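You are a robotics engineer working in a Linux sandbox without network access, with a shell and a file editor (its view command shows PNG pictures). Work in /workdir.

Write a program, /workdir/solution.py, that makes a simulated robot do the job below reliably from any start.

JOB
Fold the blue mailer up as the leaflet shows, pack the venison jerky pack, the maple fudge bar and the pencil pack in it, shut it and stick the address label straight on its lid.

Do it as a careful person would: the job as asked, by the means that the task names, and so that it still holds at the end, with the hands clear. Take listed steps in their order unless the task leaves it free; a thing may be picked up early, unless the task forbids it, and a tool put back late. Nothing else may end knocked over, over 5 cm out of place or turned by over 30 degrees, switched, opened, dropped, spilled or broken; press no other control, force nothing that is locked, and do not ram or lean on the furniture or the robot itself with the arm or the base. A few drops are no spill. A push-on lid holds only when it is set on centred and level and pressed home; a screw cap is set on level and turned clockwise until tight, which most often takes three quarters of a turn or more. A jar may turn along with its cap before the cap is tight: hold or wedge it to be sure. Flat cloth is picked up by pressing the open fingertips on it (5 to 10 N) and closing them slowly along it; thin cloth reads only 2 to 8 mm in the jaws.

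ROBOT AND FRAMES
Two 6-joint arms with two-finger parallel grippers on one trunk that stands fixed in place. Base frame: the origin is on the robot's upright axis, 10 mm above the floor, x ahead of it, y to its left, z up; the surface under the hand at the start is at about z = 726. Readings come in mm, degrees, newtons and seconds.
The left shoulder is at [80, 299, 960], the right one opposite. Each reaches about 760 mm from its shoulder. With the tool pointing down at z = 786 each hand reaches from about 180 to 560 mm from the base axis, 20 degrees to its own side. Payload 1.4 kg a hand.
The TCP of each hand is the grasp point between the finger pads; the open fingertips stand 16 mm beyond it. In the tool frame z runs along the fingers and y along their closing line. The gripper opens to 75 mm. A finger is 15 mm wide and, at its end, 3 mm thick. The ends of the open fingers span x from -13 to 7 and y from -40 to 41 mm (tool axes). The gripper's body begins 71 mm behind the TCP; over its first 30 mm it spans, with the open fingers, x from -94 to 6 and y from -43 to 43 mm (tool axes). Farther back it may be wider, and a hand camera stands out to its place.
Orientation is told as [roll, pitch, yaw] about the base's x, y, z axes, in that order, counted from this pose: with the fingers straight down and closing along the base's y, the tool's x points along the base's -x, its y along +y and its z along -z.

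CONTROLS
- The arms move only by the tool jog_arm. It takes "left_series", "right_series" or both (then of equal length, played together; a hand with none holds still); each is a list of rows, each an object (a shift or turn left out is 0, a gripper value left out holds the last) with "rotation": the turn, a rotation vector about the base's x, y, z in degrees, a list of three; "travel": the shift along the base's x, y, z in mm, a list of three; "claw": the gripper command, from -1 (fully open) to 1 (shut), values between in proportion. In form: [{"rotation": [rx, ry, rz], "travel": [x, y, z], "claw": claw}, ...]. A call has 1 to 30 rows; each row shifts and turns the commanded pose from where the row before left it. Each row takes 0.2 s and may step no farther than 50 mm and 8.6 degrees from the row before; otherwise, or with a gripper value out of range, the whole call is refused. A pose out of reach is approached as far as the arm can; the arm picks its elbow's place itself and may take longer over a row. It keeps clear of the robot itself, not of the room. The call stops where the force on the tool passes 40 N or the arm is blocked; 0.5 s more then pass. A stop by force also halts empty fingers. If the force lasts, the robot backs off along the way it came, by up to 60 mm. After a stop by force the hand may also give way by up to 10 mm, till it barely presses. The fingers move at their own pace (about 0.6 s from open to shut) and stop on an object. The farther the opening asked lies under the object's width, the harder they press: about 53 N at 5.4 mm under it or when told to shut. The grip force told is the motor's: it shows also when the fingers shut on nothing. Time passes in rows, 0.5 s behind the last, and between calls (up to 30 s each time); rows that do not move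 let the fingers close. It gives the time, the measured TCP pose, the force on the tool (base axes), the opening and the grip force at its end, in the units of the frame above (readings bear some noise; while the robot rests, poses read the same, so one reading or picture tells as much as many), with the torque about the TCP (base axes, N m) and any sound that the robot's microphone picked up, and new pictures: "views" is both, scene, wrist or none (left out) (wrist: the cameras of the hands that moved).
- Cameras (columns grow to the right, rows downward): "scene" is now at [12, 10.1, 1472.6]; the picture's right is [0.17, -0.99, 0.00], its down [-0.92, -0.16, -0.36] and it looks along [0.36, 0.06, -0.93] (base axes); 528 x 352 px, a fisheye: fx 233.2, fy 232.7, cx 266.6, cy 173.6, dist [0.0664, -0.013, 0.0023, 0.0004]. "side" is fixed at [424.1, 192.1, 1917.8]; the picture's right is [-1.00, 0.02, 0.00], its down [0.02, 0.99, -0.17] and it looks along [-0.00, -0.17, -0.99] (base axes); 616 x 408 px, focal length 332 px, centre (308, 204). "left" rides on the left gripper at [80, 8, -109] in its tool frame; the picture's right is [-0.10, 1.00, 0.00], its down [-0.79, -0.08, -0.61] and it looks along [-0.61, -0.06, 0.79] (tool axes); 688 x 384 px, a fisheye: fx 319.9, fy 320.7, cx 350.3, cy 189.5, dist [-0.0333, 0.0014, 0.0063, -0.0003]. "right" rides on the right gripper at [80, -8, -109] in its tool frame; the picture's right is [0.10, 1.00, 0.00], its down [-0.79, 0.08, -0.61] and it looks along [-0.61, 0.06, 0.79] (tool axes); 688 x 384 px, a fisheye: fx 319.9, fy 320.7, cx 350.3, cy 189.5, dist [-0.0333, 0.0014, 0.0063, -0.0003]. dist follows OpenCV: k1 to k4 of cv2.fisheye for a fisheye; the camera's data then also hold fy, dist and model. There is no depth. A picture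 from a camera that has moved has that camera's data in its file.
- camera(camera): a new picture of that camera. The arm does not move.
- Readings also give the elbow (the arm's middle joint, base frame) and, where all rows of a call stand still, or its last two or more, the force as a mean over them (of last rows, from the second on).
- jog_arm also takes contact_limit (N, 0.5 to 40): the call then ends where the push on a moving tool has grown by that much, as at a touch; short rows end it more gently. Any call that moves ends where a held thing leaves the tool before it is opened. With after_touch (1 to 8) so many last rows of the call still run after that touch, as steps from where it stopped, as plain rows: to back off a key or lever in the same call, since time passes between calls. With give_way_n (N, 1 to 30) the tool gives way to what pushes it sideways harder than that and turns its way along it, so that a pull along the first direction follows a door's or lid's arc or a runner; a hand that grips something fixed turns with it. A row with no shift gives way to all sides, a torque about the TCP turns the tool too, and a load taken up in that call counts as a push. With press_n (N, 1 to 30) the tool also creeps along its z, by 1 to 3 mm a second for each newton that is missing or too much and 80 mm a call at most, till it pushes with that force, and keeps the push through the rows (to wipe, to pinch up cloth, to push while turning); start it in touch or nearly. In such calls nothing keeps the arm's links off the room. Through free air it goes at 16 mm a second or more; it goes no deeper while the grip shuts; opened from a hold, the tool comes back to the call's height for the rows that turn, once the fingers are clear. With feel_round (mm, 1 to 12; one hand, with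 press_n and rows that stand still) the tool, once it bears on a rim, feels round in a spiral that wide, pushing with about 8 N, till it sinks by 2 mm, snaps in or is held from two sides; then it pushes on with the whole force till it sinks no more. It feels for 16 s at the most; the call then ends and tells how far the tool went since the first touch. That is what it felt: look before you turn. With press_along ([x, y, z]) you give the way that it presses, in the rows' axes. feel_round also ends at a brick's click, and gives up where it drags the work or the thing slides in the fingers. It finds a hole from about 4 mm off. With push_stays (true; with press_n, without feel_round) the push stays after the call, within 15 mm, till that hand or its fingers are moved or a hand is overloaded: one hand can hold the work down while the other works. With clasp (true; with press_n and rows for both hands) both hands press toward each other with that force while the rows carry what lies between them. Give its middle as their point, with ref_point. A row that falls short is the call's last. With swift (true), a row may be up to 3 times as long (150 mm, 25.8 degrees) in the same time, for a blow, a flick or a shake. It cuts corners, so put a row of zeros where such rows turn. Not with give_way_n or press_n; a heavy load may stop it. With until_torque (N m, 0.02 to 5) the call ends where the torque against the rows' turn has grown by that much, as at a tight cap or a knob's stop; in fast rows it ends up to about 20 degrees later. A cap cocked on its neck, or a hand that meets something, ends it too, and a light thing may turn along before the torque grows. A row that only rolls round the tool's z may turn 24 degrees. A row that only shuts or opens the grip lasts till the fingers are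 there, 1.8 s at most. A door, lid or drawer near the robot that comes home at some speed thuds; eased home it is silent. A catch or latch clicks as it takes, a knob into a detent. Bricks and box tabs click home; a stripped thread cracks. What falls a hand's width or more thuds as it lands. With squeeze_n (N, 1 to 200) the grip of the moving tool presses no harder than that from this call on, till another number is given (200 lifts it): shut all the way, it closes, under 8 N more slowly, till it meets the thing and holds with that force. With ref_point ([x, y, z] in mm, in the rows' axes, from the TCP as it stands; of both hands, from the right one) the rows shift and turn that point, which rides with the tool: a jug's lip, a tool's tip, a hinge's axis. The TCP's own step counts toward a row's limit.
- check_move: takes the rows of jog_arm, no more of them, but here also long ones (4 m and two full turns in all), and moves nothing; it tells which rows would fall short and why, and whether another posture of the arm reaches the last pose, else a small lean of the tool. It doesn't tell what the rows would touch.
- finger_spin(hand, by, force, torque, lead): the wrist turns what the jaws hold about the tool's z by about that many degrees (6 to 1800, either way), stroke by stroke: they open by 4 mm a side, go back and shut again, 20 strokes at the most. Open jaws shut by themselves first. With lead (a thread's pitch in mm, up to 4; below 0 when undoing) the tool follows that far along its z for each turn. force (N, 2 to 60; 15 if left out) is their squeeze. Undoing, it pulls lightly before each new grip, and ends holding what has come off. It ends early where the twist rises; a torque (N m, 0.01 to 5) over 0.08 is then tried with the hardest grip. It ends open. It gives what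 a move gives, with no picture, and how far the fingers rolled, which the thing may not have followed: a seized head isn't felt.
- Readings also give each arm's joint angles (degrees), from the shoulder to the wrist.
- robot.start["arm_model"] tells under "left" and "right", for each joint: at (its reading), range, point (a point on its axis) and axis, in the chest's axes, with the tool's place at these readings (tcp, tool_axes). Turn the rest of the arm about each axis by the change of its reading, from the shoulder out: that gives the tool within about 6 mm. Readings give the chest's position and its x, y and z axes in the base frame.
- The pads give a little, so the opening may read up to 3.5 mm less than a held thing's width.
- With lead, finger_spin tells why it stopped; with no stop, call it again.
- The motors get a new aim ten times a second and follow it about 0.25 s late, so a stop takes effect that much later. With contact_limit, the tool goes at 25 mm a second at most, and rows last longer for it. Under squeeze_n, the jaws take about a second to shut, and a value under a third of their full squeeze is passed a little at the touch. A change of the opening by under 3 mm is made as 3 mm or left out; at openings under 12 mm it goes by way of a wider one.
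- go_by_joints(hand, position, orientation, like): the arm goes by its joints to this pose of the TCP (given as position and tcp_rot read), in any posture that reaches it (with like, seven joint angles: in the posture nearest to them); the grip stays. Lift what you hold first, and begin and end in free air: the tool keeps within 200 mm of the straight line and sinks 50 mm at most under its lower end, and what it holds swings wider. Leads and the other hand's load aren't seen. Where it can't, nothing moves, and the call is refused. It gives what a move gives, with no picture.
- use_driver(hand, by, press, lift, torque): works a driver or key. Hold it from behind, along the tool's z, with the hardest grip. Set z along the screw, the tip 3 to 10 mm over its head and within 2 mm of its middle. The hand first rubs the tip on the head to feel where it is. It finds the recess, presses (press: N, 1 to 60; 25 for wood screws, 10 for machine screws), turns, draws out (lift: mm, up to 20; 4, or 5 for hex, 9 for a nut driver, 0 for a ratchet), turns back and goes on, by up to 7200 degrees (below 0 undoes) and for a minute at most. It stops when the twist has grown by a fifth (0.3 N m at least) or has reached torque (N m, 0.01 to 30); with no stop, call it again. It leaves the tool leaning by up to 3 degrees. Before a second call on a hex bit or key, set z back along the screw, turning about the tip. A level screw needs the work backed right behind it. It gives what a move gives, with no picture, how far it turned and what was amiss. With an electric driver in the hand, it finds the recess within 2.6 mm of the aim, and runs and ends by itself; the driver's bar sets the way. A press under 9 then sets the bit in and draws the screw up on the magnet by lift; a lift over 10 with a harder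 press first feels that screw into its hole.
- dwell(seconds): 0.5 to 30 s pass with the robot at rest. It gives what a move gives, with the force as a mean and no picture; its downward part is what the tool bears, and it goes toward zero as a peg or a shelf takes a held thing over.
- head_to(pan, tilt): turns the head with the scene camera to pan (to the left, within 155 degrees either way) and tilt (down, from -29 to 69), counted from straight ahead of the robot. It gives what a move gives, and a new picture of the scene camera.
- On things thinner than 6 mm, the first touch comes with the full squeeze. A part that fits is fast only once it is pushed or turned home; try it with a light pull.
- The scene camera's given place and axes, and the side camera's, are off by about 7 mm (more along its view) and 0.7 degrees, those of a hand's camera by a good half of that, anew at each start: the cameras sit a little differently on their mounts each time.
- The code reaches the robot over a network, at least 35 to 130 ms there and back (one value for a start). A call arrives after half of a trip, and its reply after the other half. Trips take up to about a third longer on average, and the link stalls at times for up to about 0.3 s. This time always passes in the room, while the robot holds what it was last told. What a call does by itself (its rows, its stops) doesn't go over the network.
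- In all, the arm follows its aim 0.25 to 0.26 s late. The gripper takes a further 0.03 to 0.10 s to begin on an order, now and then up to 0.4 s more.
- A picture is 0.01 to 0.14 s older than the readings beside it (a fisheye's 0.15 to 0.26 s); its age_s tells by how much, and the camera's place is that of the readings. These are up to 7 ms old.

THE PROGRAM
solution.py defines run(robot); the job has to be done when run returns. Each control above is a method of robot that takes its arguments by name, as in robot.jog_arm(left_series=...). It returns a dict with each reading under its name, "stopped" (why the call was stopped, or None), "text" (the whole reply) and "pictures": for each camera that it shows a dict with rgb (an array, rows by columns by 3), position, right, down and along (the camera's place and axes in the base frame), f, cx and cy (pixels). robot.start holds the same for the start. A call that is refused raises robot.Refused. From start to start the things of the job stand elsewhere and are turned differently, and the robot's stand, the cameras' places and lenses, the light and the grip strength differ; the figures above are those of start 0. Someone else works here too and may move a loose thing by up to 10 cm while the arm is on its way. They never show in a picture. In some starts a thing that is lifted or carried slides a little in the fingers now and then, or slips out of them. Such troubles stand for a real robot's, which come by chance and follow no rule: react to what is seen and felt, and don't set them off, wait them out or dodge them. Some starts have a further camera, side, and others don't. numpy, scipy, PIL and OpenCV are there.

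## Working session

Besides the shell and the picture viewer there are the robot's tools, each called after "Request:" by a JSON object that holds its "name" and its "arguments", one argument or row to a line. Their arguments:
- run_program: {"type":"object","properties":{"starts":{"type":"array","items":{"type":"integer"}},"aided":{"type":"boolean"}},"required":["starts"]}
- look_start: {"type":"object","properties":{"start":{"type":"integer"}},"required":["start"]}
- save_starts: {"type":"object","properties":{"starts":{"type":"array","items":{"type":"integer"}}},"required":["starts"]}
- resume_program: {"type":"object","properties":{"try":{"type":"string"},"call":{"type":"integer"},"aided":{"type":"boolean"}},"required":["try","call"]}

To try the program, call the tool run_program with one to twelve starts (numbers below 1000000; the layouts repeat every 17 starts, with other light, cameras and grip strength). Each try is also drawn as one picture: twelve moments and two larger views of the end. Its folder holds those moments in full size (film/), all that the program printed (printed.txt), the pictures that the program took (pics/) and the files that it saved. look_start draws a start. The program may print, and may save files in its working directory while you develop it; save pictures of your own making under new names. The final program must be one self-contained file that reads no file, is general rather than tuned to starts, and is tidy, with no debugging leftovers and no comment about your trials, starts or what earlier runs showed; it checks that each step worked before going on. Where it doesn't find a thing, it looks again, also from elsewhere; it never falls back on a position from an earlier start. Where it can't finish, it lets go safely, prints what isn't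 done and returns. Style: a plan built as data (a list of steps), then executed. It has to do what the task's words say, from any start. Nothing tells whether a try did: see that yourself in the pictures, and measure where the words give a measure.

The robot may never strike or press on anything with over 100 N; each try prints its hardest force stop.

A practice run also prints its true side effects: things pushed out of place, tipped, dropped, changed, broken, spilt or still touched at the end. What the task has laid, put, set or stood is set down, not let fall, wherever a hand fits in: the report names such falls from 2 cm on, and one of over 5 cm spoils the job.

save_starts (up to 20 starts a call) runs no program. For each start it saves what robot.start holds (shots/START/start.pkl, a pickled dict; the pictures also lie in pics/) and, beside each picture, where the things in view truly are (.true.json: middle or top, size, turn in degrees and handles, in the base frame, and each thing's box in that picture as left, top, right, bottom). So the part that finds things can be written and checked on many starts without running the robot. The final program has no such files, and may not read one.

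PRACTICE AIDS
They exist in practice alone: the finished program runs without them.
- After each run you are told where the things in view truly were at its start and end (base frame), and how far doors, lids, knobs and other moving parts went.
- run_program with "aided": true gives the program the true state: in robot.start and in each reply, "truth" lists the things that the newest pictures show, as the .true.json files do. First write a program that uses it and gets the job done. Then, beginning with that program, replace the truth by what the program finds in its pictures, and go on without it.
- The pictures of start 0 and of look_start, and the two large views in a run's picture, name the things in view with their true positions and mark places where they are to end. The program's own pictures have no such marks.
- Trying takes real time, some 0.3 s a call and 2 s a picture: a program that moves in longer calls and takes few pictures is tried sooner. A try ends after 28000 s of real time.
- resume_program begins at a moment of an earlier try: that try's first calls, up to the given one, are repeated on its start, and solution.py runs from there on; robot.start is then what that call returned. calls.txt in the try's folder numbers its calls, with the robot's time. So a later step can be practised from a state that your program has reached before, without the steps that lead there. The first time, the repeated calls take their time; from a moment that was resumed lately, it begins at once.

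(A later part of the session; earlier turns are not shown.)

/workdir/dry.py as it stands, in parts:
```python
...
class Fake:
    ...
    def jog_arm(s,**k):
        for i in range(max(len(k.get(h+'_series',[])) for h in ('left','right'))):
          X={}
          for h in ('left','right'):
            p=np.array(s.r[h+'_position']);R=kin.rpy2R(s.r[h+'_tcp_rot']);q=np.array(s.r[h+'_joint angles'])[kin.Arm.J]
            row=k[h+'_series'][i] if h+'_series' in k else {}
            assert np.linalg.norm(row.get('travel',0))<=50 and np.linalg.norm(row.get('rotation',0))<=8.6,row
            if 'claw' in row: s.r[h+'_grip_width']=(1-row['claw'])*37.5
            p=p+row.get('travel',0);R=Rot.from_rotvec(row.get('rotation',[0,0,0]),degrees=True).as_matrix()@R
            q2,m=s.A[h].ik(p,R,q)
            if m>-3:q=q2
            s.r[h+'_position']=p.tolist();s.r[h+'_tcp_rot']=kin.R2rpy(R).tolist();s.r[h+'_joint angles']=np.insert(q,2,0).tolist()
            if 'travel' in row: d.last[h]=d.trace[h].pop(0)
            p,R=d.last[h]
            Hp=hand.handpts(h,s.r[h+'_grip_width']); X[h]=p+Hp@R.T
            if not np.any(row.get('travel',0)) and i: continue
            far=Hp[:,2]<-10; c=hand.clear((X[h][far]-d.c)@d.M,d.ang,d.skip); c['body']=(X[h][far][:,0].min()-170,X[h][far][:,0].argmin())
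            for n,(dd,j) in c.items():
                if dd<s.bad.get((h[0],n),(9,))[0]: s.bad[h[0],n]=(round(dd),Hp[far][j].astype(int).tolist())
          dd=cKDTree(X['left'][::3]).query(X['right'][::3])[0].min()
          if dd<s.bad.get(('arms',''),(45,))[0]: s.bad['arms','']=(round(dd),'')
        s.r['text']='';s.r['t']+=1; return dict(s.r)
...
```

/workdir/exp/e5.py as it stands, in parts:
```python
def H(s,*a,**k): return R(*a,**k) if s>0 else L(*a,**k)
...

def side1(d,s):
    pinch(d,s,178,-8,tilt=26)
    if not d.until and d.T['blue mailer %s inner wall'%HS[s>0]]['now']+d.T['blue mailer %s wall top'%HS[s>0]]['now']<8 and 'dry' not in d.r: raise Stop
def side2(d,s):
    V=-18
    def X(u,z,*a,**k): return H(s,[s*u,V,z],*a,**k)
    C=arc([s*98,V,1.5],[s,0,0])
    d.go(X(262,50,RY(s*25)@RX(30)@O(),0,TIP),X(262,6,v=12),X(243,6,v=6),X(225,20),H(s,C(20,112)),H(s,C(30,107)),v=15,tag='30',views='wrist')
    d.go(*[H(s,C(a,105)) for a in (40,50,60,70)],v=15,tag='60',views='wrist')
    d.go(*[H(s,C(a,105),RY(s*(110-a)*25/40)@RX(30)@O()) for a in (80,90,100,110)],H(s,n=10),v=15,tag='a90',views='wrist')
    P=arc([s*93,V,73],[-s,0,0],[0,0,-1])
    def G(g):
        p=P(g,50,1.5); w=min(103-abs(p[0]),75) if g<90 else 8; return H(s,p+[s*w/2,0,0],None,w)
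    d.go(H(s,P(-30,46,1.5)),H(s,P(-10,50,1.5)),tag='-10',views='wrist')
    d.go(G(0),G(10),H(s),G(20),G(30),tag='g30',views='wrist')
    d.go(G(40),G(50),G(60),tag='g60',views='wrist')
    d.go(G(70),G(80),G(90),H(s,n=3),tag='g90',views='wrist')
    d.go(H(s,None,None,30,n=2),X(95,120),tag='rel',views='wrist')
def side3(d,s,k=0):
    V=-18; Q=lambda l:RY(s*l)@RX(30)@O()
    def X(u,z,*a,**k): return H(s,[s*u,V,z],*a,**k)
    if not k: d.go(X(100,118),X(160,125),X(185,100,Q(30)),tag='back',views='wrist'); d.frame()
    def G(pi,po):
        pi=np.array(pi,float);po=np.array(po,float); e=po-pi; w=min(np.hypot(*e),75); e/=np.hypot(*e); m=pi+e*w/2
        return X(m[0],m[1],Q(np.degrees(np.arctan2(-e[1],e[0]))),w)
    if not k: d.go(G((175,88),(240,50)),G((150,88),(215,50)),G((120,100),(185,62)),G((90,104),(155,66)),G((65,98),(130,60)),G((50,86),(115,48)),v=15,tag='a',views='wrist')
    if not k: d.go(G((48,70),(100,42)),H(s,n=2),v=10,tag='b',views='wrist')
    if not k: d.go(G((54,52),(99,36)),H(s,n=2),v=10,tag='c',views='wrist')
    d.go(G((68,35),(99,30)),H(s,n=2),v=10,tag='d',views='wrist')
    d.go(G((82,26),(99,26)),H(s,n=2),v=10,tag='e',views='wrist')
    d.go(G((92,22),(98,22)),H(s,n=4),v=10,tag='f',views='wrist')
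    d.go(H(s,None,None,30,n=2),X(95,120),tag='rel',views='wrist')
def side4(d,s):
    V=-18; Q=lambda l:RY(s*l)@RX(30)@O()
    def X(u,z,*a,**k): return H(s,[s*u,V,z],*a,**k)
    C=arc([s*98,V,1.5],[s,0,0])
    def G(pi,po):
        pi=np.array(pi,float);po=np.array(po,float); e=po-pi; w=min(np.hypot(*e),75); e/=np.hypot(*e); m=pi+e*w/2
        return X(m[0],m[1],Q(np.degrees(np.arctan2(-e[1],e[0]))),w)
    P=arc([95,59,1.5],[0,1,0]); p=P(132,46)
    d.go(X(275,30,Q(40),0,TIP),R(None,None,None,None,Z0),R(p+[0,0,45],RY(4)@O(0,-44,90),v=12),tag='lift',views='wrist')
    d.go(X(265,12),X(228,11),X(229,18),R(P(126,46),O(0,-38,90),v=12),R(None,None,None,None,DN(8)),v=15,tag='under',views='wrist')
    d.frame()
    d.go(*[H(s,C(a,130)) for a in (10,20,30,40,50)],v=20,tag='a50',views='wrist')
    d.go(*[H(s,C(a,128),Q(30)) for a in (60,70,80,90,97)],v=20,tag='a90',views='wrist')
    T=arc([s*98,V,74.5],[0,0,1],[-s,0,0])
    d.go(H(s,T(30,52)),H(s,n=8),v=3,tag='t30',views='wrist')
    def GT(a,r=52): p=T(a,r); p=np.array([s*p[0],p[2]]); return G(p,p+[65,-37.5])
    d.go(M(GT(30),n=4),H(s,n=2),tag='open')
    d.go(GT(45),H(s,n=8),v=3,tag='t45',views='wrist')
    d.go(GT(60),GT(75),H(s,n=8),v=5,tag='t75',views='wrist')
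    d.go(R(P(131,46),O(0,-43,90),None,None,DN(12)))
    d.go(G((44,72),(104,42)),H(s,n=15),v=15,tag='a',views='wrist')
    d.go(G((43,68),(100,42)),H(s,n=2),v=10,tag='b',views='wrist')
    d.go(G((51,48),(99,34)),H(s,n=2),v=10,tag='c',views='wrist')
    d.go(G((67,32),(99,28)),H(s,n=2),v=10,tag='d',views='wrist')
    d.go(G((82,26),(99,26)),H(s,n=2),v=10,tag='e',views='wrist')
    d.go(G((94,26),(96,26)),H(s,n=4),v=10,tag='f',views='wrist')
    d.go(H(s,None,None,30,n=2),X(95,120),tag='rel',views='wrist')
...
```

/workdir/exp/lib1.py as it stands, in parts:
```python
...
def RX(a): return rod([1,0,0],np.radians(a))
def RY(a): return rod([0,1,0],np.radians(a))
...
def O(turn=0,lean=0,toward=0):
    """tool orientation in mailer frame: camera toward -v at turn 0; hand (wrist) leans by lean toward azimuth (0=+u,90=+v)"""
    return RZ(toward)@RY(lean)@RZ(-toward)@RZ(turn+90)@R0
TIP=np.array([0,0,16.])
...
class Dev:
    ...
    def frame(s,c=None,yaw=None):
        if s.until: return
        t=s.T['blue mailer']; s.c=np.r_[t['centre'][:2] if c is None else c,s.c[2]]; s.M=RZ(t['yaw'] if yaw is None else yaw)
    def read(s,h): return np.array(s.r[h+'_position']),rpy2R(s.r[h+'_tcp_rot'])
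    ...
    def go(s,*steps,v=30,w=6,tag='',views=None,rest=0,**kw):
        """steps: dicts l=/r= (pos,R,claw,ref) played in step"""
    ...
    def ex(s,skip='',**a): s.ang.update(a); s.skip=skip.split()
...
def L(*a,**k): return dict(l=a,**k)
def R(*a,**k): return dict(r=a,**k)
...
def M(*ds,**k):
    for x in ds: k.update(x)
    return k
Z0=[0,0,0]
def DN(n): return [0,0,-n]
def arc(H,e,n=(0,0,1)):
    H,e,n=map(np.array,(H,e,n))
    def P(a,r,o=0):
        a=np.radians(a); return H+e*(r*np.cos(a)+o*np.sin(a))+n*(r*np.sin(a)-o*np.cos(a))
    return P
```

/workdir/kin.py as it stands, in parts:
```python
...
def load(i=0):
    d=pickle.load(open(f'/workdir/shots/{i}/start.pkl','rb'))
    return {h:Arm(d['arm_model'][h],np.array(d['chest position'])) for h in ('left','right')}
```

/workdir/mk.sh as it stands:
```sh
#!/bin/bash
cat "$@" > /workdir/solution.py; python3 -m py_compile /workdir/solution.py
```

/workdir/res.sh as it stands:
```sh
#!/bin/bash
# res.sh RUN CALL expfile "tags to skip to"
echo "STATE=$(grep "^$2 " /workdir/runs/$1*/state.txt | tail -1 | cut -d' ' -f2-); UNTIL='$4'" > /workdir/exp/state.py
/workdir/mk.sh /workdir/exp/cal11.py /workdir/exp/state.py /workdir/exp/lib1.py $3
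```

View /workdir/v/a.png

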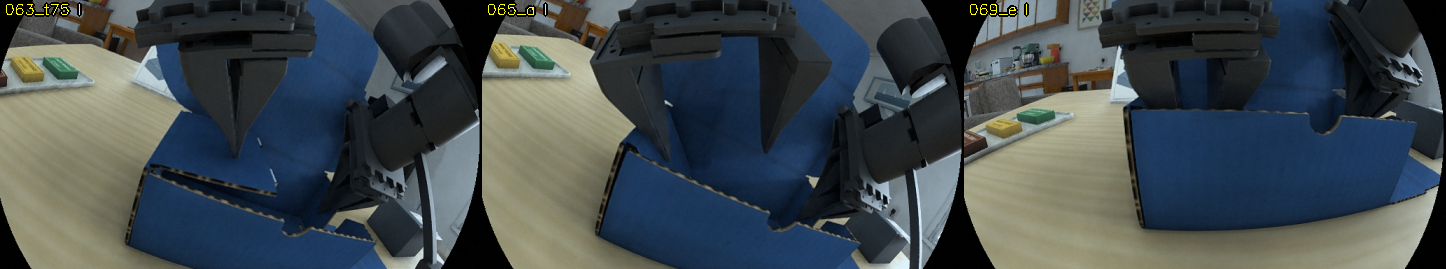

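Request:
{"name": "resume_program", "arguments": {
  "try": "039_start11",
  "call": 61,
  "aided": true
}}

```text
start 11: the program ran to its end; ended at 239 s after 11 calls; force stops 0; side effects: camp box right back ear is still touched; picture: runs/040_start11/film.png
truly, at the start (base frame, mm): blue mailer middle [352.0, -4.0, 727.0], turned -89.0 degrees; venison jerky pack middle [437.0, 415.0, 738.0], turned -109.0 degrees; blue mailer inside top [356.0, -4.0, 729.0], turned -89.0 degrees; maple fudge bar middle [512.0, 386.0, 738.0], turned -111.0 degrees; pencil pack middle [586.0, 357.0, 738.0], turned -113.0 degrees; address label middle [381.0, -385.0, 801.0], turned -88.0 degrees; blue mailer front wall middle [256.0, -6.0, 727.0], turned to 0.0 degrees (shut 90.0, open 0.0); blue mailer right front ear middle [260.0, -127.0, 727.0], turned to -0.0 degrees (shut 90.0, open 0.0); blue mailer left front ear middle [255.0, 116.0, 727.0], turned to -0.0 degrees (shut 90.0, open 0.0); blue mailer right outer wall middle [354.0, -139.0, 727.0], turned to -0.0 degrees (shut 90.0, open 0.0); blue mailer left outer wall middle [349.0, 131.0, 727.0], turned to -0.0 degrees (shut 90.0, open 0.0); blue mailer right wall top middle [355.0, -179.0, 727.0], turned to 0.0 degrees (shut 90.0, open 0.0); blue mailer back wall middle [447.0, -2.0, 727.0], turned to -0.0 degrees (shut 90.0, open 0.0); blue mailer right back ear middle [448.0, -123.0, 727.0], turned to 0.0 degrees (shut 90.0, open 0.0); blue mailer left wall top middle [348.0, 171.0, 727.0], turned to 0.0 degrees (shut 90.0, open 0.0); blue mailer right inner wall middle [356.0, -218.0, 727.0], turned to 0.0 degrees (shut 90.0, open 0.0)
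truly, at the end (base frame, mm): blue mailer middle [373.0, -22.0, 727.0], turned -89.0 degrees; venison jerky pack middle [437.0, 415.0, 738.0], turned -109.0 degrees; blue mailer inside top [377.0, -22.0, 729.0], turned -89.0 degrees; maple fudge bar middle [512.0, 386.0, 738.0], turned -111.0 degrees; pencil pack middle [586.0, 357.0, 738.0], turned -113.0 degrees; address label middle [381.0, -385.0, 801.0], turned -88.0 degrees; blue mailer right back ear middle [406.0, -117.0, 762.0], turned to 90.4 degrees (shut 90.0, open 0.0); blue mailer left inner wall middle [371.0, 71.0, 809.0], turned to 37.4 degrees (shut 90.0, open 0.0); blue mailer right front ear middle [340.0, -121.0, 763.0], turned to 83.0 degrees (shut 90.0, open 0.0); blue mailer right outer wall middle [374.0, -157.0, 727.0], turned to 0.1 degrees (shut 90.0, open 0.0); blue mailer left wall top middle [371.0, 107.0, 795.0], turned to 62.0 degrees (shut 90.0, open 0.0); blue mailer left lid wing middle [428.0, 93.0, 857.0], turned to 0.1 degrees (shut 90.0, open 0.0); blue mailer right lid wing middle [431.0, -136.0, 857.0], turned to 0.1 degrees (shut 90.0, open 0.0); blue mailer right wall top middle [375.0, -197.0, 727.0], turned to 0.2 degrees (shut 90.0, open 0.0); blue mailer left front ear middle [337.0, 74.0, 763.0], turned to 86.5 degrees (shut 90.0, open 0.0); blue mailer left outer wall middle [371.0, 93.0, 760.0], turned to 62.9 degrees (shut 90.0, open 0.0)
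truly, parts that move: blue mailer front wall turns from 90 (shut) to 0 (open) degrees: 0 at the start, 0 to 90.8 on the way, 87.6 at the end; blue mailer right front ear turns from 90 (shut) to 0 (open) degrees: -0 at the start, -0 to 83 on the way, 83 at the end; blue mailer left front ear turns from 90 (shut) to 0 (open) degrees: -0 at the start, -0 to 90 on the way, 86.5 at the end; blue mailer right outer wall turns from 90 (shut) to 0 (open) degrees: -0 at the start, -0 to 3.4 on the way, 0.1 at the end; blue mailer left outer wall turns from 90 (shut) to 0 (open) degrees: -0 at the start, -0 to 90.3 on the way, 62.9 at the end; blue mailer right wall top turns from 90 (shut) to 0 (open) degrees: 0 at the start, 0 to 0.2 on the way, 0.2 at the end; blue mailer back wall turns from 90 (shut) to 0 (open) degrees: -0 at the start, -0 to 87 on the way, 87 at the end; blue mailer right back ear turns from 90 (shut) to 0 (open) degrees: 0 at the start, 0 to 91.7 on the way, 90.4 at the end
```

```bash
cd /workdir && cat runs/040*/log.txt | cut -c1-150
```

```text
62 t217 open l at [-102.   -15.7  103.8] err [2.5 2.3 3. ] F [-1.1 -0.9  3.6] g 75.0
     blue m[373.0, -19.0, 727.0] y-91.0 t0 liw=14 lwt=27
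63 t220 t45 l at [-91.8 -16.   93.6] err [1.9 2.  1.1] F [-2.2 -1.8  2.4] g 75.0
     lwt=38 liw=16 lbe=90
64 t223 t75 l at [-79.8 -15.9  70.2] err [0.4 2.1 1. ] F [-2.1  0.   1.9] g 75.0
     lwt=65
65 t224  r at [91.6 31.4 39.2] err [-3.4  2.6  3. ] F [-0.1 -7.2 19.2] g 2.1
     rbe=89
66 t228 a l at [-73.2 -14.5  58.5] err [0.8 3.5 1.5] F [-2.5 -1.9  3.7] g 66.9
     blue m[374.0, -19.0, 727.0] y-91.0 t0 lwt=82 liw=15 fw=88
67 t230 b l at [-72.6 -17.2  53.9] err [-1.1  0.8 -1.1] F [-2.3 -2.8  1.5] g 62.7
     blue m[373.0, -21.0, 727.0] y-90.0 t0 rbe=90 lwt=93 liw=11
68 t231 c l at [-76.4 -15.1  41.9] err [-1.4  2.9  0.9] F [-3.1 -1.8  4.5] g 48.6
     liw=28 lwt=99
69 t233 d l at [-83.  -14.   30.8] err [0.  4.  0.8] F [-1.6 -0.1  2.3] g 32.7
     blue m[373.0, -22.0, 727.0] y-89.0 t0 liw=55 lwt=98
70 t234 e l at [-86.2 -14.7  30. ] err [4.3 3.3 4. ] F [-8.3 -3.9 11.8] g 23.7
     liw=64
71 t236 f l at [-88.2 -14.1  30.1] err [6.8 3.9 4.1] F [-2.5 -1.8 10. ] g 22.5
     liw=69 lwt=94
72 t239 rel l at [-93.8 -17.1 118.1] err [ 1.2  0.9 -1.9] F [-1.2 -1.  -2.5] g 30.0
     liw=38 lwt=66 lfe=88 low=72
```

```bash
cd /workdir && python3 - <<'E'
s=open('exp/e5.py').read()
i=s.index("    d.go(G((82,26)"); j=s.index("    d.go(H(s,None,None,30,n=2),X(95,120)",s.index('def side4'))
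i=s.index("    d.go(G((82,26)",s.index('def side4'))
s=s[:i]+'''    d.go(G((68,14),(100,14)),H(s,n=2),v=6,tag='e',views='wrist')
    d.go(X(90,15,Q(3),18),H(s),X(95,16,Q(6),0),H(s,n=6),v=10,tag='f',views='wrist')
    d.go(X(95,16,Q(0),0),H(s,n=6),v=10,tag='f2',views='wrist')
'''+s[j:]
open('exp/e5.py','w').write(s)
E
./res.sh 040 69 exp/e5.py e; python3 dry.py 11
```

```text
(no output)
```

Request:
{"name": "resume_program", "arguments": {
  "try": "040_start11",
  "call": 69,
  "aided": true
}}

```text
start 11: the program ran to its end; ended at 241 s after 4 calls; force stops 0; side effects: camp box right back ear is still touched; picture: runs/041_start11/film.png
truly, at the start (base frame, mm): blue mailer middle [352.0, -4.0, 727.0], turned -89.0 degrees; venison jerky pack middle [437.0, 415.0, 738.0], turned -109.0 degrees; blue mailer inside top [356.0, -4.0, 729.0], turned -89.0 degrees; maple fudge bar middle [512.0, 386.0, 738.0], turned -111.0 degrees; pencil pack middle [586.0, 357.0, 738.0], turned -113.0 degrees; address label middle [381.0, -385.0, 801.0], turned -88.0 degrees; blue mailer front wall middle [256.0, -6.0, 727.0], turned to 0.0 degrees (shut 90.0, open 0.0); blue mailer right front ear middle [260.0, -127.0, 727.0], turned to -0.0 degrees (shut 90.0, open 0.0); blue mailer left front ear middle [255.0, 116.0, 727.0], turned to -0.0 degrees (shut 90.0, open 0.0); blue mailer right outer wall middle [354.0, -139.0, 727.0], turned to -0.0 degrees (shut 90.0, open 0.0); blue mailer left outer wall middle [349.0, 131.0, 727.0], turned to -0.0 degrees (shut 90.0, open 0.0); blue mailer right wall top middle [355.0, -179.0, 727.0], turned to 0.0 degrees (shut 90.0, open 0.0); blue mailer back wall middle [447.0, -2.0, 727.0], turned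 to -0.0 degrees (shut 90.0, open 0.0); blue mailer right back ear middle [448.0, -123.0, 727.0], turned to 0.0 degrees (shut 90.0, open 0.0); blue mailer left wall top middle [348.0, 171.0, 727.0], turned to 0.0 degrees (shut 90.0, open 0.0); blue mailer right inner wall middle [356.0, -218.0, 727.0], turned to 0.0 degrees (shut 90.0, open 0.0)
truly, at the end (base frame, mm): blue mailer middle [372.0, -18.0, 728.0], turned -89.0 degrees; venison jerky pack middle [437.0, 415.0, 738.0], turned -109.0 degrees; blue mailer inside top [376.0, -18.0, 729.0], turned -89.0 degrees; maple fudge bar middle [512.0, 386.0, 738.0], turned -111.0 degrees; pencil pack middle [586.0, 357.0, 738.0], turned -113.0 degrees; address label middle [381.0, -385.0, 801.0], turned -88.0 degrees; blue mailer right back ear middle [405.0, -113.0, 762.0], turned to 89.4 degrees (shut 90.0, open 0.0); blue mailer right front ear middle [339.0, -117.0, 763.0], turned to 83.0 degrees (shut 90.0, open 0.0); blue mailer left wall top middle [370.0, 77.0, 802.0], turned to 78.3 degrees (shut 90.0, open 0.0); blue mailer right outer wall middle [374.0, -153.0, 727.0], turned to 0.3 degrees (shut 90.0, open 0.0); blue mailer left lid wing middle [426.0, 97.0, 858.0], turned to 0.1 degrees (shut 90.0, open 0.0); blue mailer left inner wall middle [370.0, 73.0, 766.0], turned to 101.0 degrees (shut 90.0, open 0.0); blue mailer left front ear middle [336.0, 76.0, 764.0], turned to 89.5 degrees (shut 90.0, open 0.0); blue mailer left outer wall middle [370.0, 80.0, 765.0], turned to 89.7 degrees (shut 90.0, open 0.0); blue mailer right lid wing middle [430.0, -132.0, 857.0], turned to 0.1 degrees (shut 90.0, open 0.0); blue mailer right wall top middle [375.0, -193.0, 727.0], turned to 0.2 degrees (shut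 90.0, open 0.0)
truly, parts that move: blue mailer front wall turns from 90 (shut) to 0 (open) degrees: 0 at the start, 0 to 90.8 on the way, 87.6 at the end; blue mailer right front ear turns from 90 (shut) to 0 (open) degrees: -0 at the start, -0 to 83 on the way, 83 at the end; blue mailer left front ear turns from 90 (shut) to 0 (open) degrees: -0 at the start, -0 to 90 on the way, 89.5 at the end; blue mailer right outer wall turns from 90 (shut) to 0 (open) degrees: -0 at the start, -0 to 3.4 on the way, 0.3 at the end; blue mailer left outer wall turns from 90 (shut) to 0 (open) degrees: -0 at the start, -0 to 90.3 on the way, 89.7 at the end; blue mailer right wall top turns from 90 (shut) to 0 (open) degrees: 0 at the start, 0 to 0.2 on the way, 0.2 at the end; blue mailer back wall turns from 90 (shut) to 0 (open) degrees: -0 at the start, -0 to 87 on the way, 87 at the end; blue mailer right back ear turns from 90 (shut) to 0 (open) degrees: 0 at the start, 0 to 91.7 on the way, 89.4 at the end
```

```bash
cd /workdir && cat runs/041*/log.txt | cut -c1-150
```

```text
70 t235 e l at [-82.6 -14.   16.4] err [1.4 4.  2.4] F [-3.3 -0.9  3.7] g 32.7
     liw=61 lwt=99 fw=88
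71 t237 f l at [-99.1 -15.3  16.7] err [-4.1  2.7  0.7] F [10.6  6.3  3.9] g 9.3
     blue m[371.0, -18.0, 727.0] y-89.0 t0 rbe=90 liw=110 lwt=70
72 t239 f2 l at [-97.8 -15.7  17.2] err [-2.8  2.3  1.2] F [-5.  -2.4  2.6] g 8.4
     blue m[372.0, -18.0, 727.0] y-89.0 t0 liw=106 lwt=74
73 t241 rel l at [-95.1 -15.6 117.4] err [-0.1  2.4 -2.6] F [-0.  -0.3 -3. ] g 29.4
     blue m[372.0, -18.0, 728.0] y-89.0 t0 lwt=78 liw=101 low=90
```

```bash
cd /workdir && python3 - <<'E'
import pickle,glob
for f in sorted(glob.glob('runs/041*/s07[12]*.pkl')):
    r=pickle.load(open(f,'rb')); print([k for k in r if not k.startswith(('left','right'))]); print([l for l in r['text'].split('\n') if not l.startswith(('left_','right_'))])
s=open('exp/e5.py').read()
s+='''    d.frame(); Q=RX(30)@O()
    d.go(L([-93,-10,110],Q,0),L(n=3),L([-93,-10,78],v=8),L(None,None,None,None,DN(15)),L(n=8),tag='p15',views='wrist')
    d.go(L(None,None,None,None,DN(28)),L(n=18),tag='p28',views='wrist')
    d.go(L(None,None,None,None,Z0),L([-93,-10,120]),L([-200,-18,130]),R(None,None,None,None,Z0),R(None,None,14,n=3),R([95,25,100],O(0,-40,90)),R([220,10,120],O(0,-30,90)),tag='leave',views='both')
'''
open('exp/e5.py','w').write(s)
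E
./res.sh 041 73 exp/e5.py p15; python3 dry.py 11
```

```text
['stopped', 'text', 't', 'chest position', 'chest axes', 'head pan, tilt', 'truth', 'pictures']
['t: 237.0', "left joints allow a turn about the tool's z of: [170.0, -70.0]", "right joints allow a turn about the tool's z of: [90.0, -150.0]", 'chest position: [-0.0, -0.2, 959.8]', 'chest axes: [[1.0, 0.0, 0.0002], [0.0, 1.0, 0.0002], [-0.0002, -0.0002, 1.0]]', 'head pan, tilt: [-2.0, 68.8]']
['stopped', 'text', 't', 'chest position', 'chest axes', 'head pan, tilt', 'truth', 'pictures']
['t: 239.0', "left joints allow a turn about the tool's z of: [170.0, -70.0]", "right joints allow a turn about the tool's z of: [90.0, -150.0]", 'chest position: [-0.0, 0.1, 959.8]', 'chest axes: [[1.0, 0.0, 0.0002], [0.0, 1.0, -0.0001], [-0.0002, 0.0001, 1.0]]', 'head pan, tilt: [-2.0, 68.8]']
```

Request:
{"name": "resume_program", "arguments": {
  "try": "041_start11",
  "call": 73,
  "aided": true
}}

```text
start 11: the program ran to its end; ended at 255 s after 3 calls; force stops 0; side effects: none; picture: runs/042_start11/film.png
truly, at the start (base frame, mm): blue mailer middle [352.0, -4.0, 727.0], turned -89.0 degrees; venison jerky pack middle [437.0, 415.0, 738.0], turned -109.0 degrees; blue mailer inside top [356.0, -4.0, 729.0], turned -89.0 degrees; maple fudge bar middle [512.0, 386.0, 738.0], turned -111.0 degrees; pencil pack middle [586.0, 357.0, 738.0], turned -113.0 degrees; address label middle [381.0, -385.0, 801.0], turned -88.0 degrees; blue mailer front wall middle [256.0, -6.0, 727.0], turned to 0.0 degrees (shut 90.0, open 0.0); blue mailer right front ear middle [260.0, -127.0, 727.0], turned to -0.0 degrees (shut 90.0, open 0.0); blue mailer left front ear middle [255.0, 116.0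, 727.0], turned to -0.0 degrees (shut 90.0, open 0.0); blue mailer right outer wall middle [354.0, -139.0, 727.0], turned to -0.0 degrees (shut 90.0, open 0.0); blue mailer left outer wall middle [349.0, 131.0, 727.0], turned to -0.0 degrees (shut 90.0, open 0.0); blue mailer right wall top middle [355.0, -179.0, 727.0], turned to 0.0 degrees (shut 90.0, open 0.0); blue mailer back wall middle [447.0, -2.0, 727.0], turned to -0.0 degrees (shut 90.0, open 0.0); blue mailer right back ear middle [448.0, -123.0, 727.0], turned to 0.0 degrees (shut 90.0, open 0.0); blue mailer left wall top middle [348.0, 171.0, 727.0], turned to 0.0 degrees (shut 90.0, open 0.0); blue mailer right inner wall middle [356.0, -218.0, 727.0], turned to 0.0 degrees (shut 90.0, open 0.0)
truly, at the end (base frame, mm): blue mailer middle [373.0, -17.0, 727.0], turned -90.0 degrees; venison jerky pack middle [437.0, 415.0, 738.0], turned -109.0 degrees; blue mailer inside top [377.0, -17.0, 729.0], turned -90.0 degrees; maple fudge bar middle [512.0, 386.0, 738.0], turned -111.0 degrees; pencil pack middle [586.0, 357.0, 738.0], turned -113.0 degrees; address label middle [381.0, -385.0, 801.0], turned -88.0 degrees; blue mailer left lid wing middle [430.0, 97.0, 857.0], turned to 0.1 degrees (shut 90.0, open 0.0); blue mailer left wall top middle [373.0, 78.0, 801.0], turned to 80.7 degrees (shut 90.0, open 0.0); blue mailer right lid wing middle [431.0, -131.0, 857.0], turned to 0.1 degrees (shut 90.0, open 0.0); blue mailer right inner wall middle [375.0, -231.0, 728.0], turned to -0.0 degrees (shut 90.0, open 0.0); blue mailer right wall top middle [375.0, -192.0, 728.0], turned to 0.2 degrees (shut 90.0, open 0.0); blue mailer left outer wall middle [373.0, 81.0, 764.0], turned to 89.7 degrees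 (shut 90.0, open 0.0); blue mailer left front ear middle [339.0, 78.0, 763.0], turned to 89.5 degrees (shut 90.0, open 0.0); blue mailer left inner wall middle [373.0, 74.0, 765.0], turned to 98.6 degrees (shut 90.0, open 0.0); blue mailer left back ear middle [405.0, 78.0, 762.0], turned to 89.5 degrees (shut 90.0, open 0.0); blue mailer right outer wall middle [374.0, -152.0, 727.0], turned to 0.3 degrees (shut 90.0, open 0.0)
truly, parts that move: blue mailer front wall turns from 90 (shut) to 0 (open) degrees: 0 at the start, 0 to 88.1 on the way, 88.1 at the end; blue mailer right front ear turns from 90 (shut) to 0 (open) degrees: -0 at the start, -0 to 83 on the way, 83 at the end; blue mailer left front ear turns from 90 (shut) to 0 (open) degrees: -0 at the start, -0 to 89.9 on the way, 89.5 at the end; blue mailer right outer wall turns from 90 (shut) to 0 (open) degrees: -0 at the start, -0 to 0.3 on the way, 0.3 at the end; blue mailer left outer wall turns from 90 (shut) to 0 (open) degrees: -0 at the start, -0 to 90.3 on the way, 89.7 at the end; blue mailer right wall top turns from 90 (shut) to 0 (open) degrees: 0 at the start, 0 to 0.2 on the way, 0.2 at the end; blue mailer back wall turns from 90 (shut) to 0 (open) degrees: -0 at the start, -0 to 91 on the way, 91 at the end; blue mailer right back ear turns from 90 (shut) to 0 (open) degrees: 0 at the start, 0 to 90.2 on the way, 89.5 at the end
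```

```bash
cd /workdir && cat runs/042*/log.txt | cut -c1-150; python3 show.py 042 3 0.8 leave:lrs
```

```text
74 t245 p15 l at [-89.9 -12.4  72.4] err [ 3.1 -2.4 -5.6] F [1.9 0.1 5.1] g 0.0
    !! ['heard: click, click']
     blue m[372.0, -18.0, 727.0] y-89.0 t0 lwt=81 liw=99
75 t250 p28 l at [-87.4 -18.6  67.3] err [  5.6  -8.6 -10.7] F [5.1 3.1 6. ] g 0.0
     blue m[371.0, -18.0, 727.0] y-89.0 t0 fw=88
76 t255 leave l at [-198.6  -18.   128.5] err [ 1.4 -0.  -1.5] F [ 0.6  1.3 -0.5] g 0.0
76 t255 leave r at [221.4  11.9 119.3] err [ 1.4  1.9 -0.7] F [-0.6 -0.3 -2.4] g 14.1
     blue m[373.0, -17.0, 727.0] y-90.0 t0 lbe=90
```

View /workdir/v/a.png

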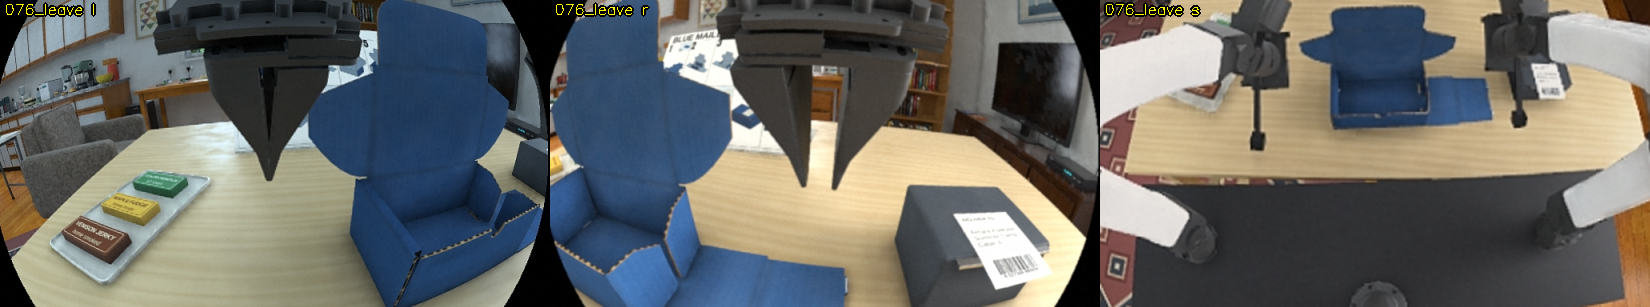

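```bash
cd /workdir
cp exp/e5.py exp/e5_old.py; python3 - <<'E'
s=open('exp/e5.py').read()
s=s[:s.index('def side1')]+'''
def roll(d,s):
    V=-15; Q=lambda l:RY(s*l)@RX(30)@O()
    def X(u,z,*a,**k): return H(s,[s*u,V,z],*a,**k)
    C=arc([s*98,V,1.5],[s,0,0]); T=arc([s*98,V,74.5],[0,0,1],[-s,0,0])
    def G(pi,po):
        pi=np.array(pi,float);po=np.array(po,float); e=po-pi; w=min(np.hypot(*e),75); e/=np.hypot(*e); m=pi+e*w/2
        return X(m[0],m[1],Q(np.degrees(np.arctan2(-e[1],e[0]))),w)
    def GT(a,r=52): p=T(a,r); p=np.array([s*p[0],p[2]]); return G(p,p+[65,-37.5])
    d.go(*[H(s,C(a,130)) for a in (10,20,30,40,50)],v=10,tag='a50',views='wrist')
    d.go(*[H(s,C(a,128),Q(30)) for a in (60,70,80,90,97)],v=15,tag='a90',views='wrist')
    d.go(H(s,T(30,52)),H(s,n=8),v=3,tag='t30',views='wrist')
    d.go(M(GT(30),n=4),H(s,n=2),GT(45),H(s,n=8),v=3,tag='t45',views='wrist')
    d.go(GT(60),GT(75),G((44,72),(104,42)),v=5,tag='t90',views='wrist')
    d.go(G((47,50),(99,34)),G((58,28),(99,24)),G((68,15),(100,15)),H(s,n=2),v=6,tag='e',views='wrist')
    d.go(X(90,16,Q(2),18),H(s),X(95,16,Q(4),0),H(s,n=4),v=10,tag='f',views='wrist')
    d.go(X(94,16,Q(0),14),H(s,n=2),X(94,10,v=3),H(s,None,None,None,None,DN(18)),H(s,n=8),tag='press',views='wrist')
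def main(d):
    d.frame(); d.ex('riw rwt row liw lwt low lfe rfe',fw=90,bw=90,lfe=90,rfe=90,lbe=90,rbe=90)
    Q=RX(30)@O()
    d.go(M(L([-95,-15,120],Q,30,TIP),R([275,-15,40],RY(40)@Q,0,TIP)),L([-95,-15,35]),L(None,None,0,n=4),tag='grip',views='wrist')
    d.go(L([-98,-15,37],RY(-5)@Q),R([265,-15,12]),R([228,-15,11],v=15),tag='lift',views='wrist')
    d.go(R([229,-15,18]),L([-95,-15,35],Q),L(None,None,None,None,DN(15)),tag='under',views='wrist')
    d.frame(); roll(d,1)
    d.go(M(R(None,None,30,None,Z0),L(None,None,30,None,Z0),n=3),M(R([95,-15,120]),L([-95,-15,120])),M(R([200,-15,140],O()),L([-200,-15,140],O())),tag='rel',views='both')
'''
open('exp/e5.py','w').write(s)
E
./res.sh 042 76 exp/e5.py; python3 dry.py 11
```

```text
85 e r fw 2 [6, 16, -54]; r rbe 4 [-37, -16, -14]
86 f r fw 2 [6, 9, -54]; r rbe 4 [-37, 0, -14]
87 press r fw 0 [6, 7, -59]; r rbe 5 [-37, -7, -14]
88 rel r fw 0 [6, 15, -59]
```

```bash
cd /workdir && sed -i 's/V=-15;/V=-4;/; s/,-15,/,-4,/g' exp/e5.py && ./res.sh 042 76 exp/e5.py; python3 dry.py 11
```

```text
85 e r rbe 3 [-31, -16, -14]
86 f r rbe 1 [-31, 0, -14]
87 press r rbe 4 [-37, -7, -14]; r fw 9 [6, 7, -64]
88 rel r fw 9 [6, 15, -64]
```

Request:
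{"name": "resume_program", "arguments": {
  "try": "042_start11",
  "call": 76,
  "aided": true
}}

```text
start 11: the program ran to its end; ended at 261 s after 3 calls; force stops 1, the hardest at 40 N; side effects: camp box left side is still touched; camp box left inner is still touched; camp label feed is still touched; picture: runs/043_start11/film.png
truly, at the start (base frame, mm): blue mailer middle [352.0, -4.0, 727.0], turned -89.0 degrees; venison jerky pack middle [437.0, 415.0, 738.0], turned -109.0 degrees; blue mailer inside top [356.0, -4.0, 729.0], turned -89.0 degrees; maple fudge bar middle [512.0, 386.0, 738.0], turned -111.0 degrees; pencil pack middle [586.0, 357.0, 738.0], turned -113.0 degrees; address label middle [381.0, -385.0, 801.0], turned -88.0 degrees; blue mailer front wall middle [256.0, -6.0, 727.0], turned to 0.0 degrees (shut 90.0, open 0.0); blue mailer right front ear middle [260.0, -127.0, 727.0], turned to -0.0 degrees (shut 90.0, open 0.0); blue mailer left front ear middle [255.0, 116.0, 727.0], turned to -0.0 degrees (shut 90.0, open 0.0); blue mailer right outer wall middle [354.0, -139.0, 727.0], turned to -0.0 degrees (shut 90.0, open 0.0); blue mailer left outer wall middle [349.0, 131.0, 727.0], turned to -0.0 degrees (shut 90.0, open 0.0); blue mailer right wall top middle [355.0, -179.0, 727.0], turned to 0.0 degrees (shut 90.0, open 0.0); blue mailer back wall middle [447.0, -2.0, 727.0], turned to -0.0 degrees (shut 90.0, open 0.0); blue mailer right back ear middle [448.0, -123.0, 727.0], turned to 0.0 degrees (shut 90.0, open 0.0); blue mailer left wall top middle [348.0, 171.0, 727.0], turned to 0.0 degrees (shut 90.0, open 0.0); blue mailer right inner wall middle [356.0, -218.0, 727.0], turned to 0.0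 degrees (shut 90.0, open 0.0)
truly, at the end (base frame, mm): blue mailer middle [373.0, -16.0, 733.0], turned -89.0 degrees; venison jerky pack middle [437.0, 415.0, 738.0], turned -109.0 degrees; blue mailer inside top [377.0, -16.0, 734.0], turned -89.0 degrees; maple fudge bar middle [512.0, 386.0, 738.0], turned -111.0 degrees; pencil pack middle [586.0, 357.0, 738.0], turned -113.0 degrees; address label middle [381.0, -385.0, 801.0], turned -88.0 degrees; blue mailer left inner wall middle [372.0, 78.0, 766.0], turned to 99.7 degrees (shut 90.0, open 0.0); blue mailer left outer wall middle [372.0, 84.0, 764.0], turned to 89.7 degrees (shut 90.0, open 0.0); blue mailer left front ear middle [338.0, 81.0, 763.0], turned to 89.5 degrees (shut 90.0, open 0.0); blue mailer left wall top middle [372.0, 83.0, 801.0], turned to 80.6 degrees (shut 90.0, open 0.0); blue mailer right inner wall middle [375.0, -230.0, 746.0], turned to -0.0 degrees (shut 90.0, open 0.0); blue mailer right wall top middle [375.0, -191.0, 743.0], turned to 0.2 degrees (shut 90.0, open 0.0); blue mailer front wall middle [313.0, -15.0, 769.0], turned to 88.1 degrees (shut 90.0, open 0.0); blue mailer left lid wing middle [430.0, 106.0, 856.0], turned to 0.1 degrees (shut 90.0, open 0.0); label feeder middle [422.0, -384.0, 763.0], turned -88.0 degrees; blue mailer back wall middle [432.0, -13.0, 769.0], turned to 90.4 degrees (shut 90.0, open 0.0)
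truly, parts that move: blue mailer front wall turns from 90 (shut) to 0 (open) degrees: 0 at the start, 0 to 88.1 on the way, 88.1 at the end; blue mailer right front ear turns from 90 (shut) to 0 (open) degrees: -0 at the start, -0 to 83 on the way, 83 at the end; blue mailer left front ear turns from 90 (shut) to 0 (open) degrees: -0 at the start, -0 to 89.9 on the way, 89.5 at the end; blue mailer right outer wall turns from 90 (shut) to 0 (open) degrees: -0 at the start, -0 to 0.3 on the way, 0.3 at the end; blue mailer left outer wall turns from 90 (shut) to 0 (open) degrees: -0 at the start, -0 to 90.3 on the way, 89.7 at the end; blue mailer right wall top turns from 90 (shut) to 0 (open) degrees: 0 at the start, 0 to 0.2 on the way, 0.2 at the end; blue mailer back wall turns from 90 (shut) to 0 (open) degrees: -0 at the start, -0 to 91 on the way, 90.4 at the end; blue mailer right back ear turns from 90 (shut) to 0 (open) degrees: 0 at the start, 0 to 90.2 on the way, 89.5 at the end
```

```bash
cd /workdir && cat runs/043*/log.txt | cut -c1-150
```

```text
77 t259 grip l at [-95.7  -2.9  34.8] err [-0.7  1.1 -0.2] F [-1.7 -2.2  2.2] g 8.7
77 t259 grip r at [267.6  -2.8  47.8] err [-7.4  1.2  7.8] F [ 1.3 -5.  12.6] g 0.0
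     blue m[373.0, -18.0, 727.0] y-90.0 t0 liw=99 low=90 fw=88 bw=90
78 t260 lift l at [-99.5  -3.7  34.9] err [-1.5  0.3 -2.1] F [-0.3 -1.4  2.8] g 8.7
78 t260 lift r at [259.9  -1.7  50.9] err [31.9  2.3 39.9] F [ 1.  -0.1  2.7] g 0.0
    !! ['stopped in row 3 (right hand): the force on the tool passed its limit at 40 N (the readings are from after the stop); the commanded pose is n
     blue m[373.0, -16.0, 733.0] y-89.0 t3 low=90
    !! ['']
```

```bash
cd /workdir && python3 - <<'E'
s=open('dry.py').read()
s=s.replace("            for n,(dd,j) in c.items():","""            fd=np.linalg.norm(np.maximum(abs(X[h][far]-[422,-384,763])-[68,61,39],0),axis=1); c['feeder']=(fd.min()-6,fd.argmin())
            for n,(dd,j) in c.items():""")
open('dry.py','w').write(s)
s=open('exp/e5.py').read()
s=s.replace("R([275,-4,40],RY(40)@Q,0,TIP)","R([262,-4,70],RY(30)@Q,0,TIP)").replace("d.go(L([-98,-4,37],RY(-5)@Q),R([265,-4,12]),R([228,-4,11],v=15)","d.go(L([-103,-4,37],RY(-14)@Q),R([255,-4,50]),R([215,-4,50],v=15)")
s=s.replace("d.go(R([229,-4,18]),L([-95,-4,35],Q),L(None","d.go(M(R([220,-4,48]),L([-95,-4,35],Q),n=12),L(None").replace("for a in (10,20,30,40,50)]","for a in (10,20,30,40,50)[1+s:]]")
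open('exp/e5.py','w').write(s)
E
./res.sh 042 76 exp/e5.py; python3 dry.py 11
```

```text
78 lift r feeder 8 [-11, -13, -34]
85 e r rbe 3 [-31, -16, -14]
86 f r rbe 1 [-31, 0, -14]
87 press r rbe 4 [-31, -7, -14]; r fw 9 [6, 7, -64]
88 rel r fw 9 [6, 15, -64]
```

Request:
{"name": "resume_program", "arguments": {
  "try": "042_start11",
  "call": 76,
  "aided": true
}}

```text
start 11: the program ran to its end; ended at 294 s after 12 calls; force stops 0; side effects: none; picture: runs/044_start11/film.png
truly, at the start (base frame, mm): blue mailer middle [352.0, -4.0, 727.0], turned -89.0 degrees; venison jerky pack middle [437.0, 415.0, 738.0], turned -109.0 degrees; blue mailer inside top [356.0, -4.0, 729.0], turned -89.0 degrees; maple fudge bar middle [512.0, 386.0, 738.0], turned -111.0 degrees; pencil pack middle [586.0, 357.0, 738.0], turned -113.0 degrees; address label middle [381.0, -385.0, 801.0], turned -88.0 degrees; blue mailer front wall middle [256.0, -6.0, 727.0], turned to 0.0 degrees (shut 90.0, open 0.0); blue mailer right front ear middle [260.0, -127.0, 727.0], turned to -0.0 degrees (shut 90.0, open 0.0); blue mailer left front ear middle [255.0, 116.0, 727.0], turned to -0.0 degrees (shut 90.0, open 0.0); blue mailer right outer wall middle [354.0, -139.0, 727.0], turned to -0.0 degrees (shut 90.0, open 0.0); blue mailer left outer wall middle [349.0, 131.0, 727.0], turned to -0.0 degrees (shut 90.0, open 0.0); blue mailer right wall top middle [355.0, -179.0, 727.0], turned to 0.0 degrees (shut 90.0, open 0.0); blue mailer back wall middle [447.0, -2.0, 727.0], turned to -0.0 degrees (shut 90.0, open 0.0); blue mailer right back ear middle [448.0, -123.0, 727.0], turned to 0.0 degrees (shut 90.0, open 0.0); blue mailer left wall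 top middle [348.0, 171.0, 727.0], turned to 0.0 degrees (shut 90.0, open 0.0); blue mailer right inner wall middle [356.0, -218.0, 727.0], turned to 0.0 degrees (shut 90.0, open 0.0)
truly, at the end (base frame, mm): blue mailer middle [375.0, -20.0, 727.0], turned -90.0 degrees; venison jerky pack middle [437.0, 415.0, 738.0], turned -109.0 degrees; blue mailer inside top [379.0, -20.0, 729.0], turned -90.0 degrees; maple fudge bar middle [512.0, 386.0, 738.0], turned -111.0 degrees; pencil pack middle [586.0, 357.0, 738.0], turned -113.0 degrees; address label middle [381.0, -385.0, 801.0], turned -88.0 degrees; blue mailer right lid wing middle [434.0, -134.0, 857.0], turned to 0.1 degrees (shut 90.0, open 0.0); blue mailer left lid wing middle [433.0, 95.0, 857.0], turned to 0.1 degrees (shut 90.0, open 0.0); blue mailer right wall top middle [375.0, -115.0, 800.0], turned to 94.7 degrees (shut 90.0, open 0.0); blue mailer left wall top middle [375.0, 76.0, 801.0], turned to 81.1 degrees (shut 90.0, open 0.0); blue mailer right outer wall middle [375.0, -118.0, 764.0], turned to 89.7 degrees (shut 90.0, open 0.0); blue mailer right inner wall middle [375.0, -111.0, 764.0], turned to 84.7 degrees (shut 90.0, open 0.0); blue mailer right back ear middle [407.0, -115.0, 762.0], turned to 89.5 degrees (shut 90.0, open 0.0); blue mailer left outer wall middle [375.0, 79.0, 764.0], turned to 89.7 degrees (shut 90.0, open 0.0); blue mailer right front ear middle [342.0, -115.0, 763.0], turned to 89.5 degrees (shut 90.0, open 0.0); blue mailer left inner wall middle [375.0, 72.0, 765.0], turned to 98.3 degrees (shut 90.0, open 0.0)
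truly, parts that move: blue mailer front wall turns from 90 (shut) to 0 (open) degrees: 0 at the start, 0 to 88.2 on the way, 88 at the end; blue mailer right front ear turns from 90 (shut) to 0 (open) degrees: -0 at the start, -0 to 90 on the way, 89.5 at the end; blue mailer left front ear turns from 90 (shut) to 0 (open) degrees: -0 at the start, -0 to 89.9 on the way, 89.9 at the end; blue mailer right outer wall turns from 90 (shut) to 0 (open) degrees: -0 at the start, -0 to 90.3 on the way, 89.7 at the end; blue mailer left outer wall turns from 90 (shut) to 0 (open) degrees: -0 at the start, -0 to 90.3 on the way, 89.7 at the end; blue mailer right wall top turns from 90 (shut) to 0 (open) degrees: 0 at the start, 0 to 94.7 on the way, 94.7 at the end; blue mailer back wall turns from 90 (shut) to 0 (open) degrees: -0 at the start, -0 to 90.4 on the way, 90.3 at the end; blue mailer right back ear turns from 90 (shut) to 0 (open) degrees: 0 at the start, 0 to 90 on the way, 89.5 at the end
```

```bash
cd /workdir && cat runs/044*/log.txt | cut -c1-150
```

```text
77 t259 grip l at [-96.2  -3.3  33.8] err [-1.2  0.7 -1.2] F [-1.7 -2.9  3.3] g 8.7
77 t259 grip r at [262.3  -3.3  69.5] err [ 0.3  0.7 -0.5] F [-0.5 -2.   2.5] g 0.0
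     blue m[373.0, -18.0, 727.0] y-90.0 t0 liw=100 fw=88 bw=90
78 t261 lift l at [-110.4   -2.6   33.7] err [-7.4  1.4 -3.3] F [-2.3  0.7  5.5] g 8.7
78 t261 lift r at [229.4   4.6  47.2] err [14.4  8.6 -2.8] F [10.2  3.7 -0.1] g 0.0
     blue m[378.0, -5.0, 746.0] y-88.0 t11 liw=100 lwt=80 row=2
79 t264 under l at [-94.7  -0.4  35.3] err [0.3 3.6 0.3] F [-1.1  2.  19. ] g 8.7
79 t264 under r at [223.7  -1.2  46.6] err [ 3.7  2.8 -1.4] F [ 2.5 -1.7  1.8] g 0.0
     blue m[376.0, -14.0, 727.0] y-89.0 t0 liw=99 lwt=81 riw=10 rwt=10 row=19
80 t267 a50 r at [183.1  -3.8  99.4] err [ 1.6  0.2 -1.7] F [ 1.9  0.5 -1.8] g 0.0
     row=44
81 t270 a90 r at [ 85.4  -3.8 126.8] err [ 3.   0.2 -1.8] F [ 3.  -0.6  1.2] g 0.0
     riw=8 rwt=10 row=90 rfe=90
82 t273 t30 r at [ 73.7  -3.2 120. ] err [1.7 0.8 0.5] F [ 2.5 -2.3  2.2] g 0.0
     riw=13 rwt=20 rbe=90
83 t279 t45 r at [92.6 -1.1 94.2] err [-1.2  2.9  1.7] F [ 1.8 -2.1  2.8] g 75.0
     rwt=37 riw=13
84 t281 t90 r at [72.7 -1.2 59.5] err [-1.3  2.8  2.5] F [ 2.3 -0.6  4. ] g 66.9
     rwt=83 riw=12
85 t285 e r at [82.8 -0.7 17.1] err [-1.2  3.3  2.1] F [ 0.4 -0.1  1.5] g 32.4
     riw=71 row=89 rwt=90
86 t287 f r at [96.  -1.  17.4] err [1.  3.  1.4] F [-5.9  3.3 -0.1] g 9.0
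     blue m[375.0, -16.0, 727.0] y-90.0 t0 row=90 riw=108 rwt=73
87 t290 press r at [91.2 -3.5 10.6] err [-2.8  0.5  0.6] F [ 0.9  0.6 26.5] g 14.1
    !! ['heard: click, click']
     riw=90 rwt=90
88 t294 rel l at [-200.3   -2.3  140.5] err [-0.3  1.7  0.5] F [-1.6 -4.4 -0.6] g 29.7
88 t294 rel r at [199.6  -2.9 141. ] err [-0.4  1.1  1. ] F [ 0.5 -5.1 -0.8] g 30.0
     blue m[375.0, -20.0, 727.0] y-90.0 t0 rwt=95 riw=85 low=90 liw=98
```

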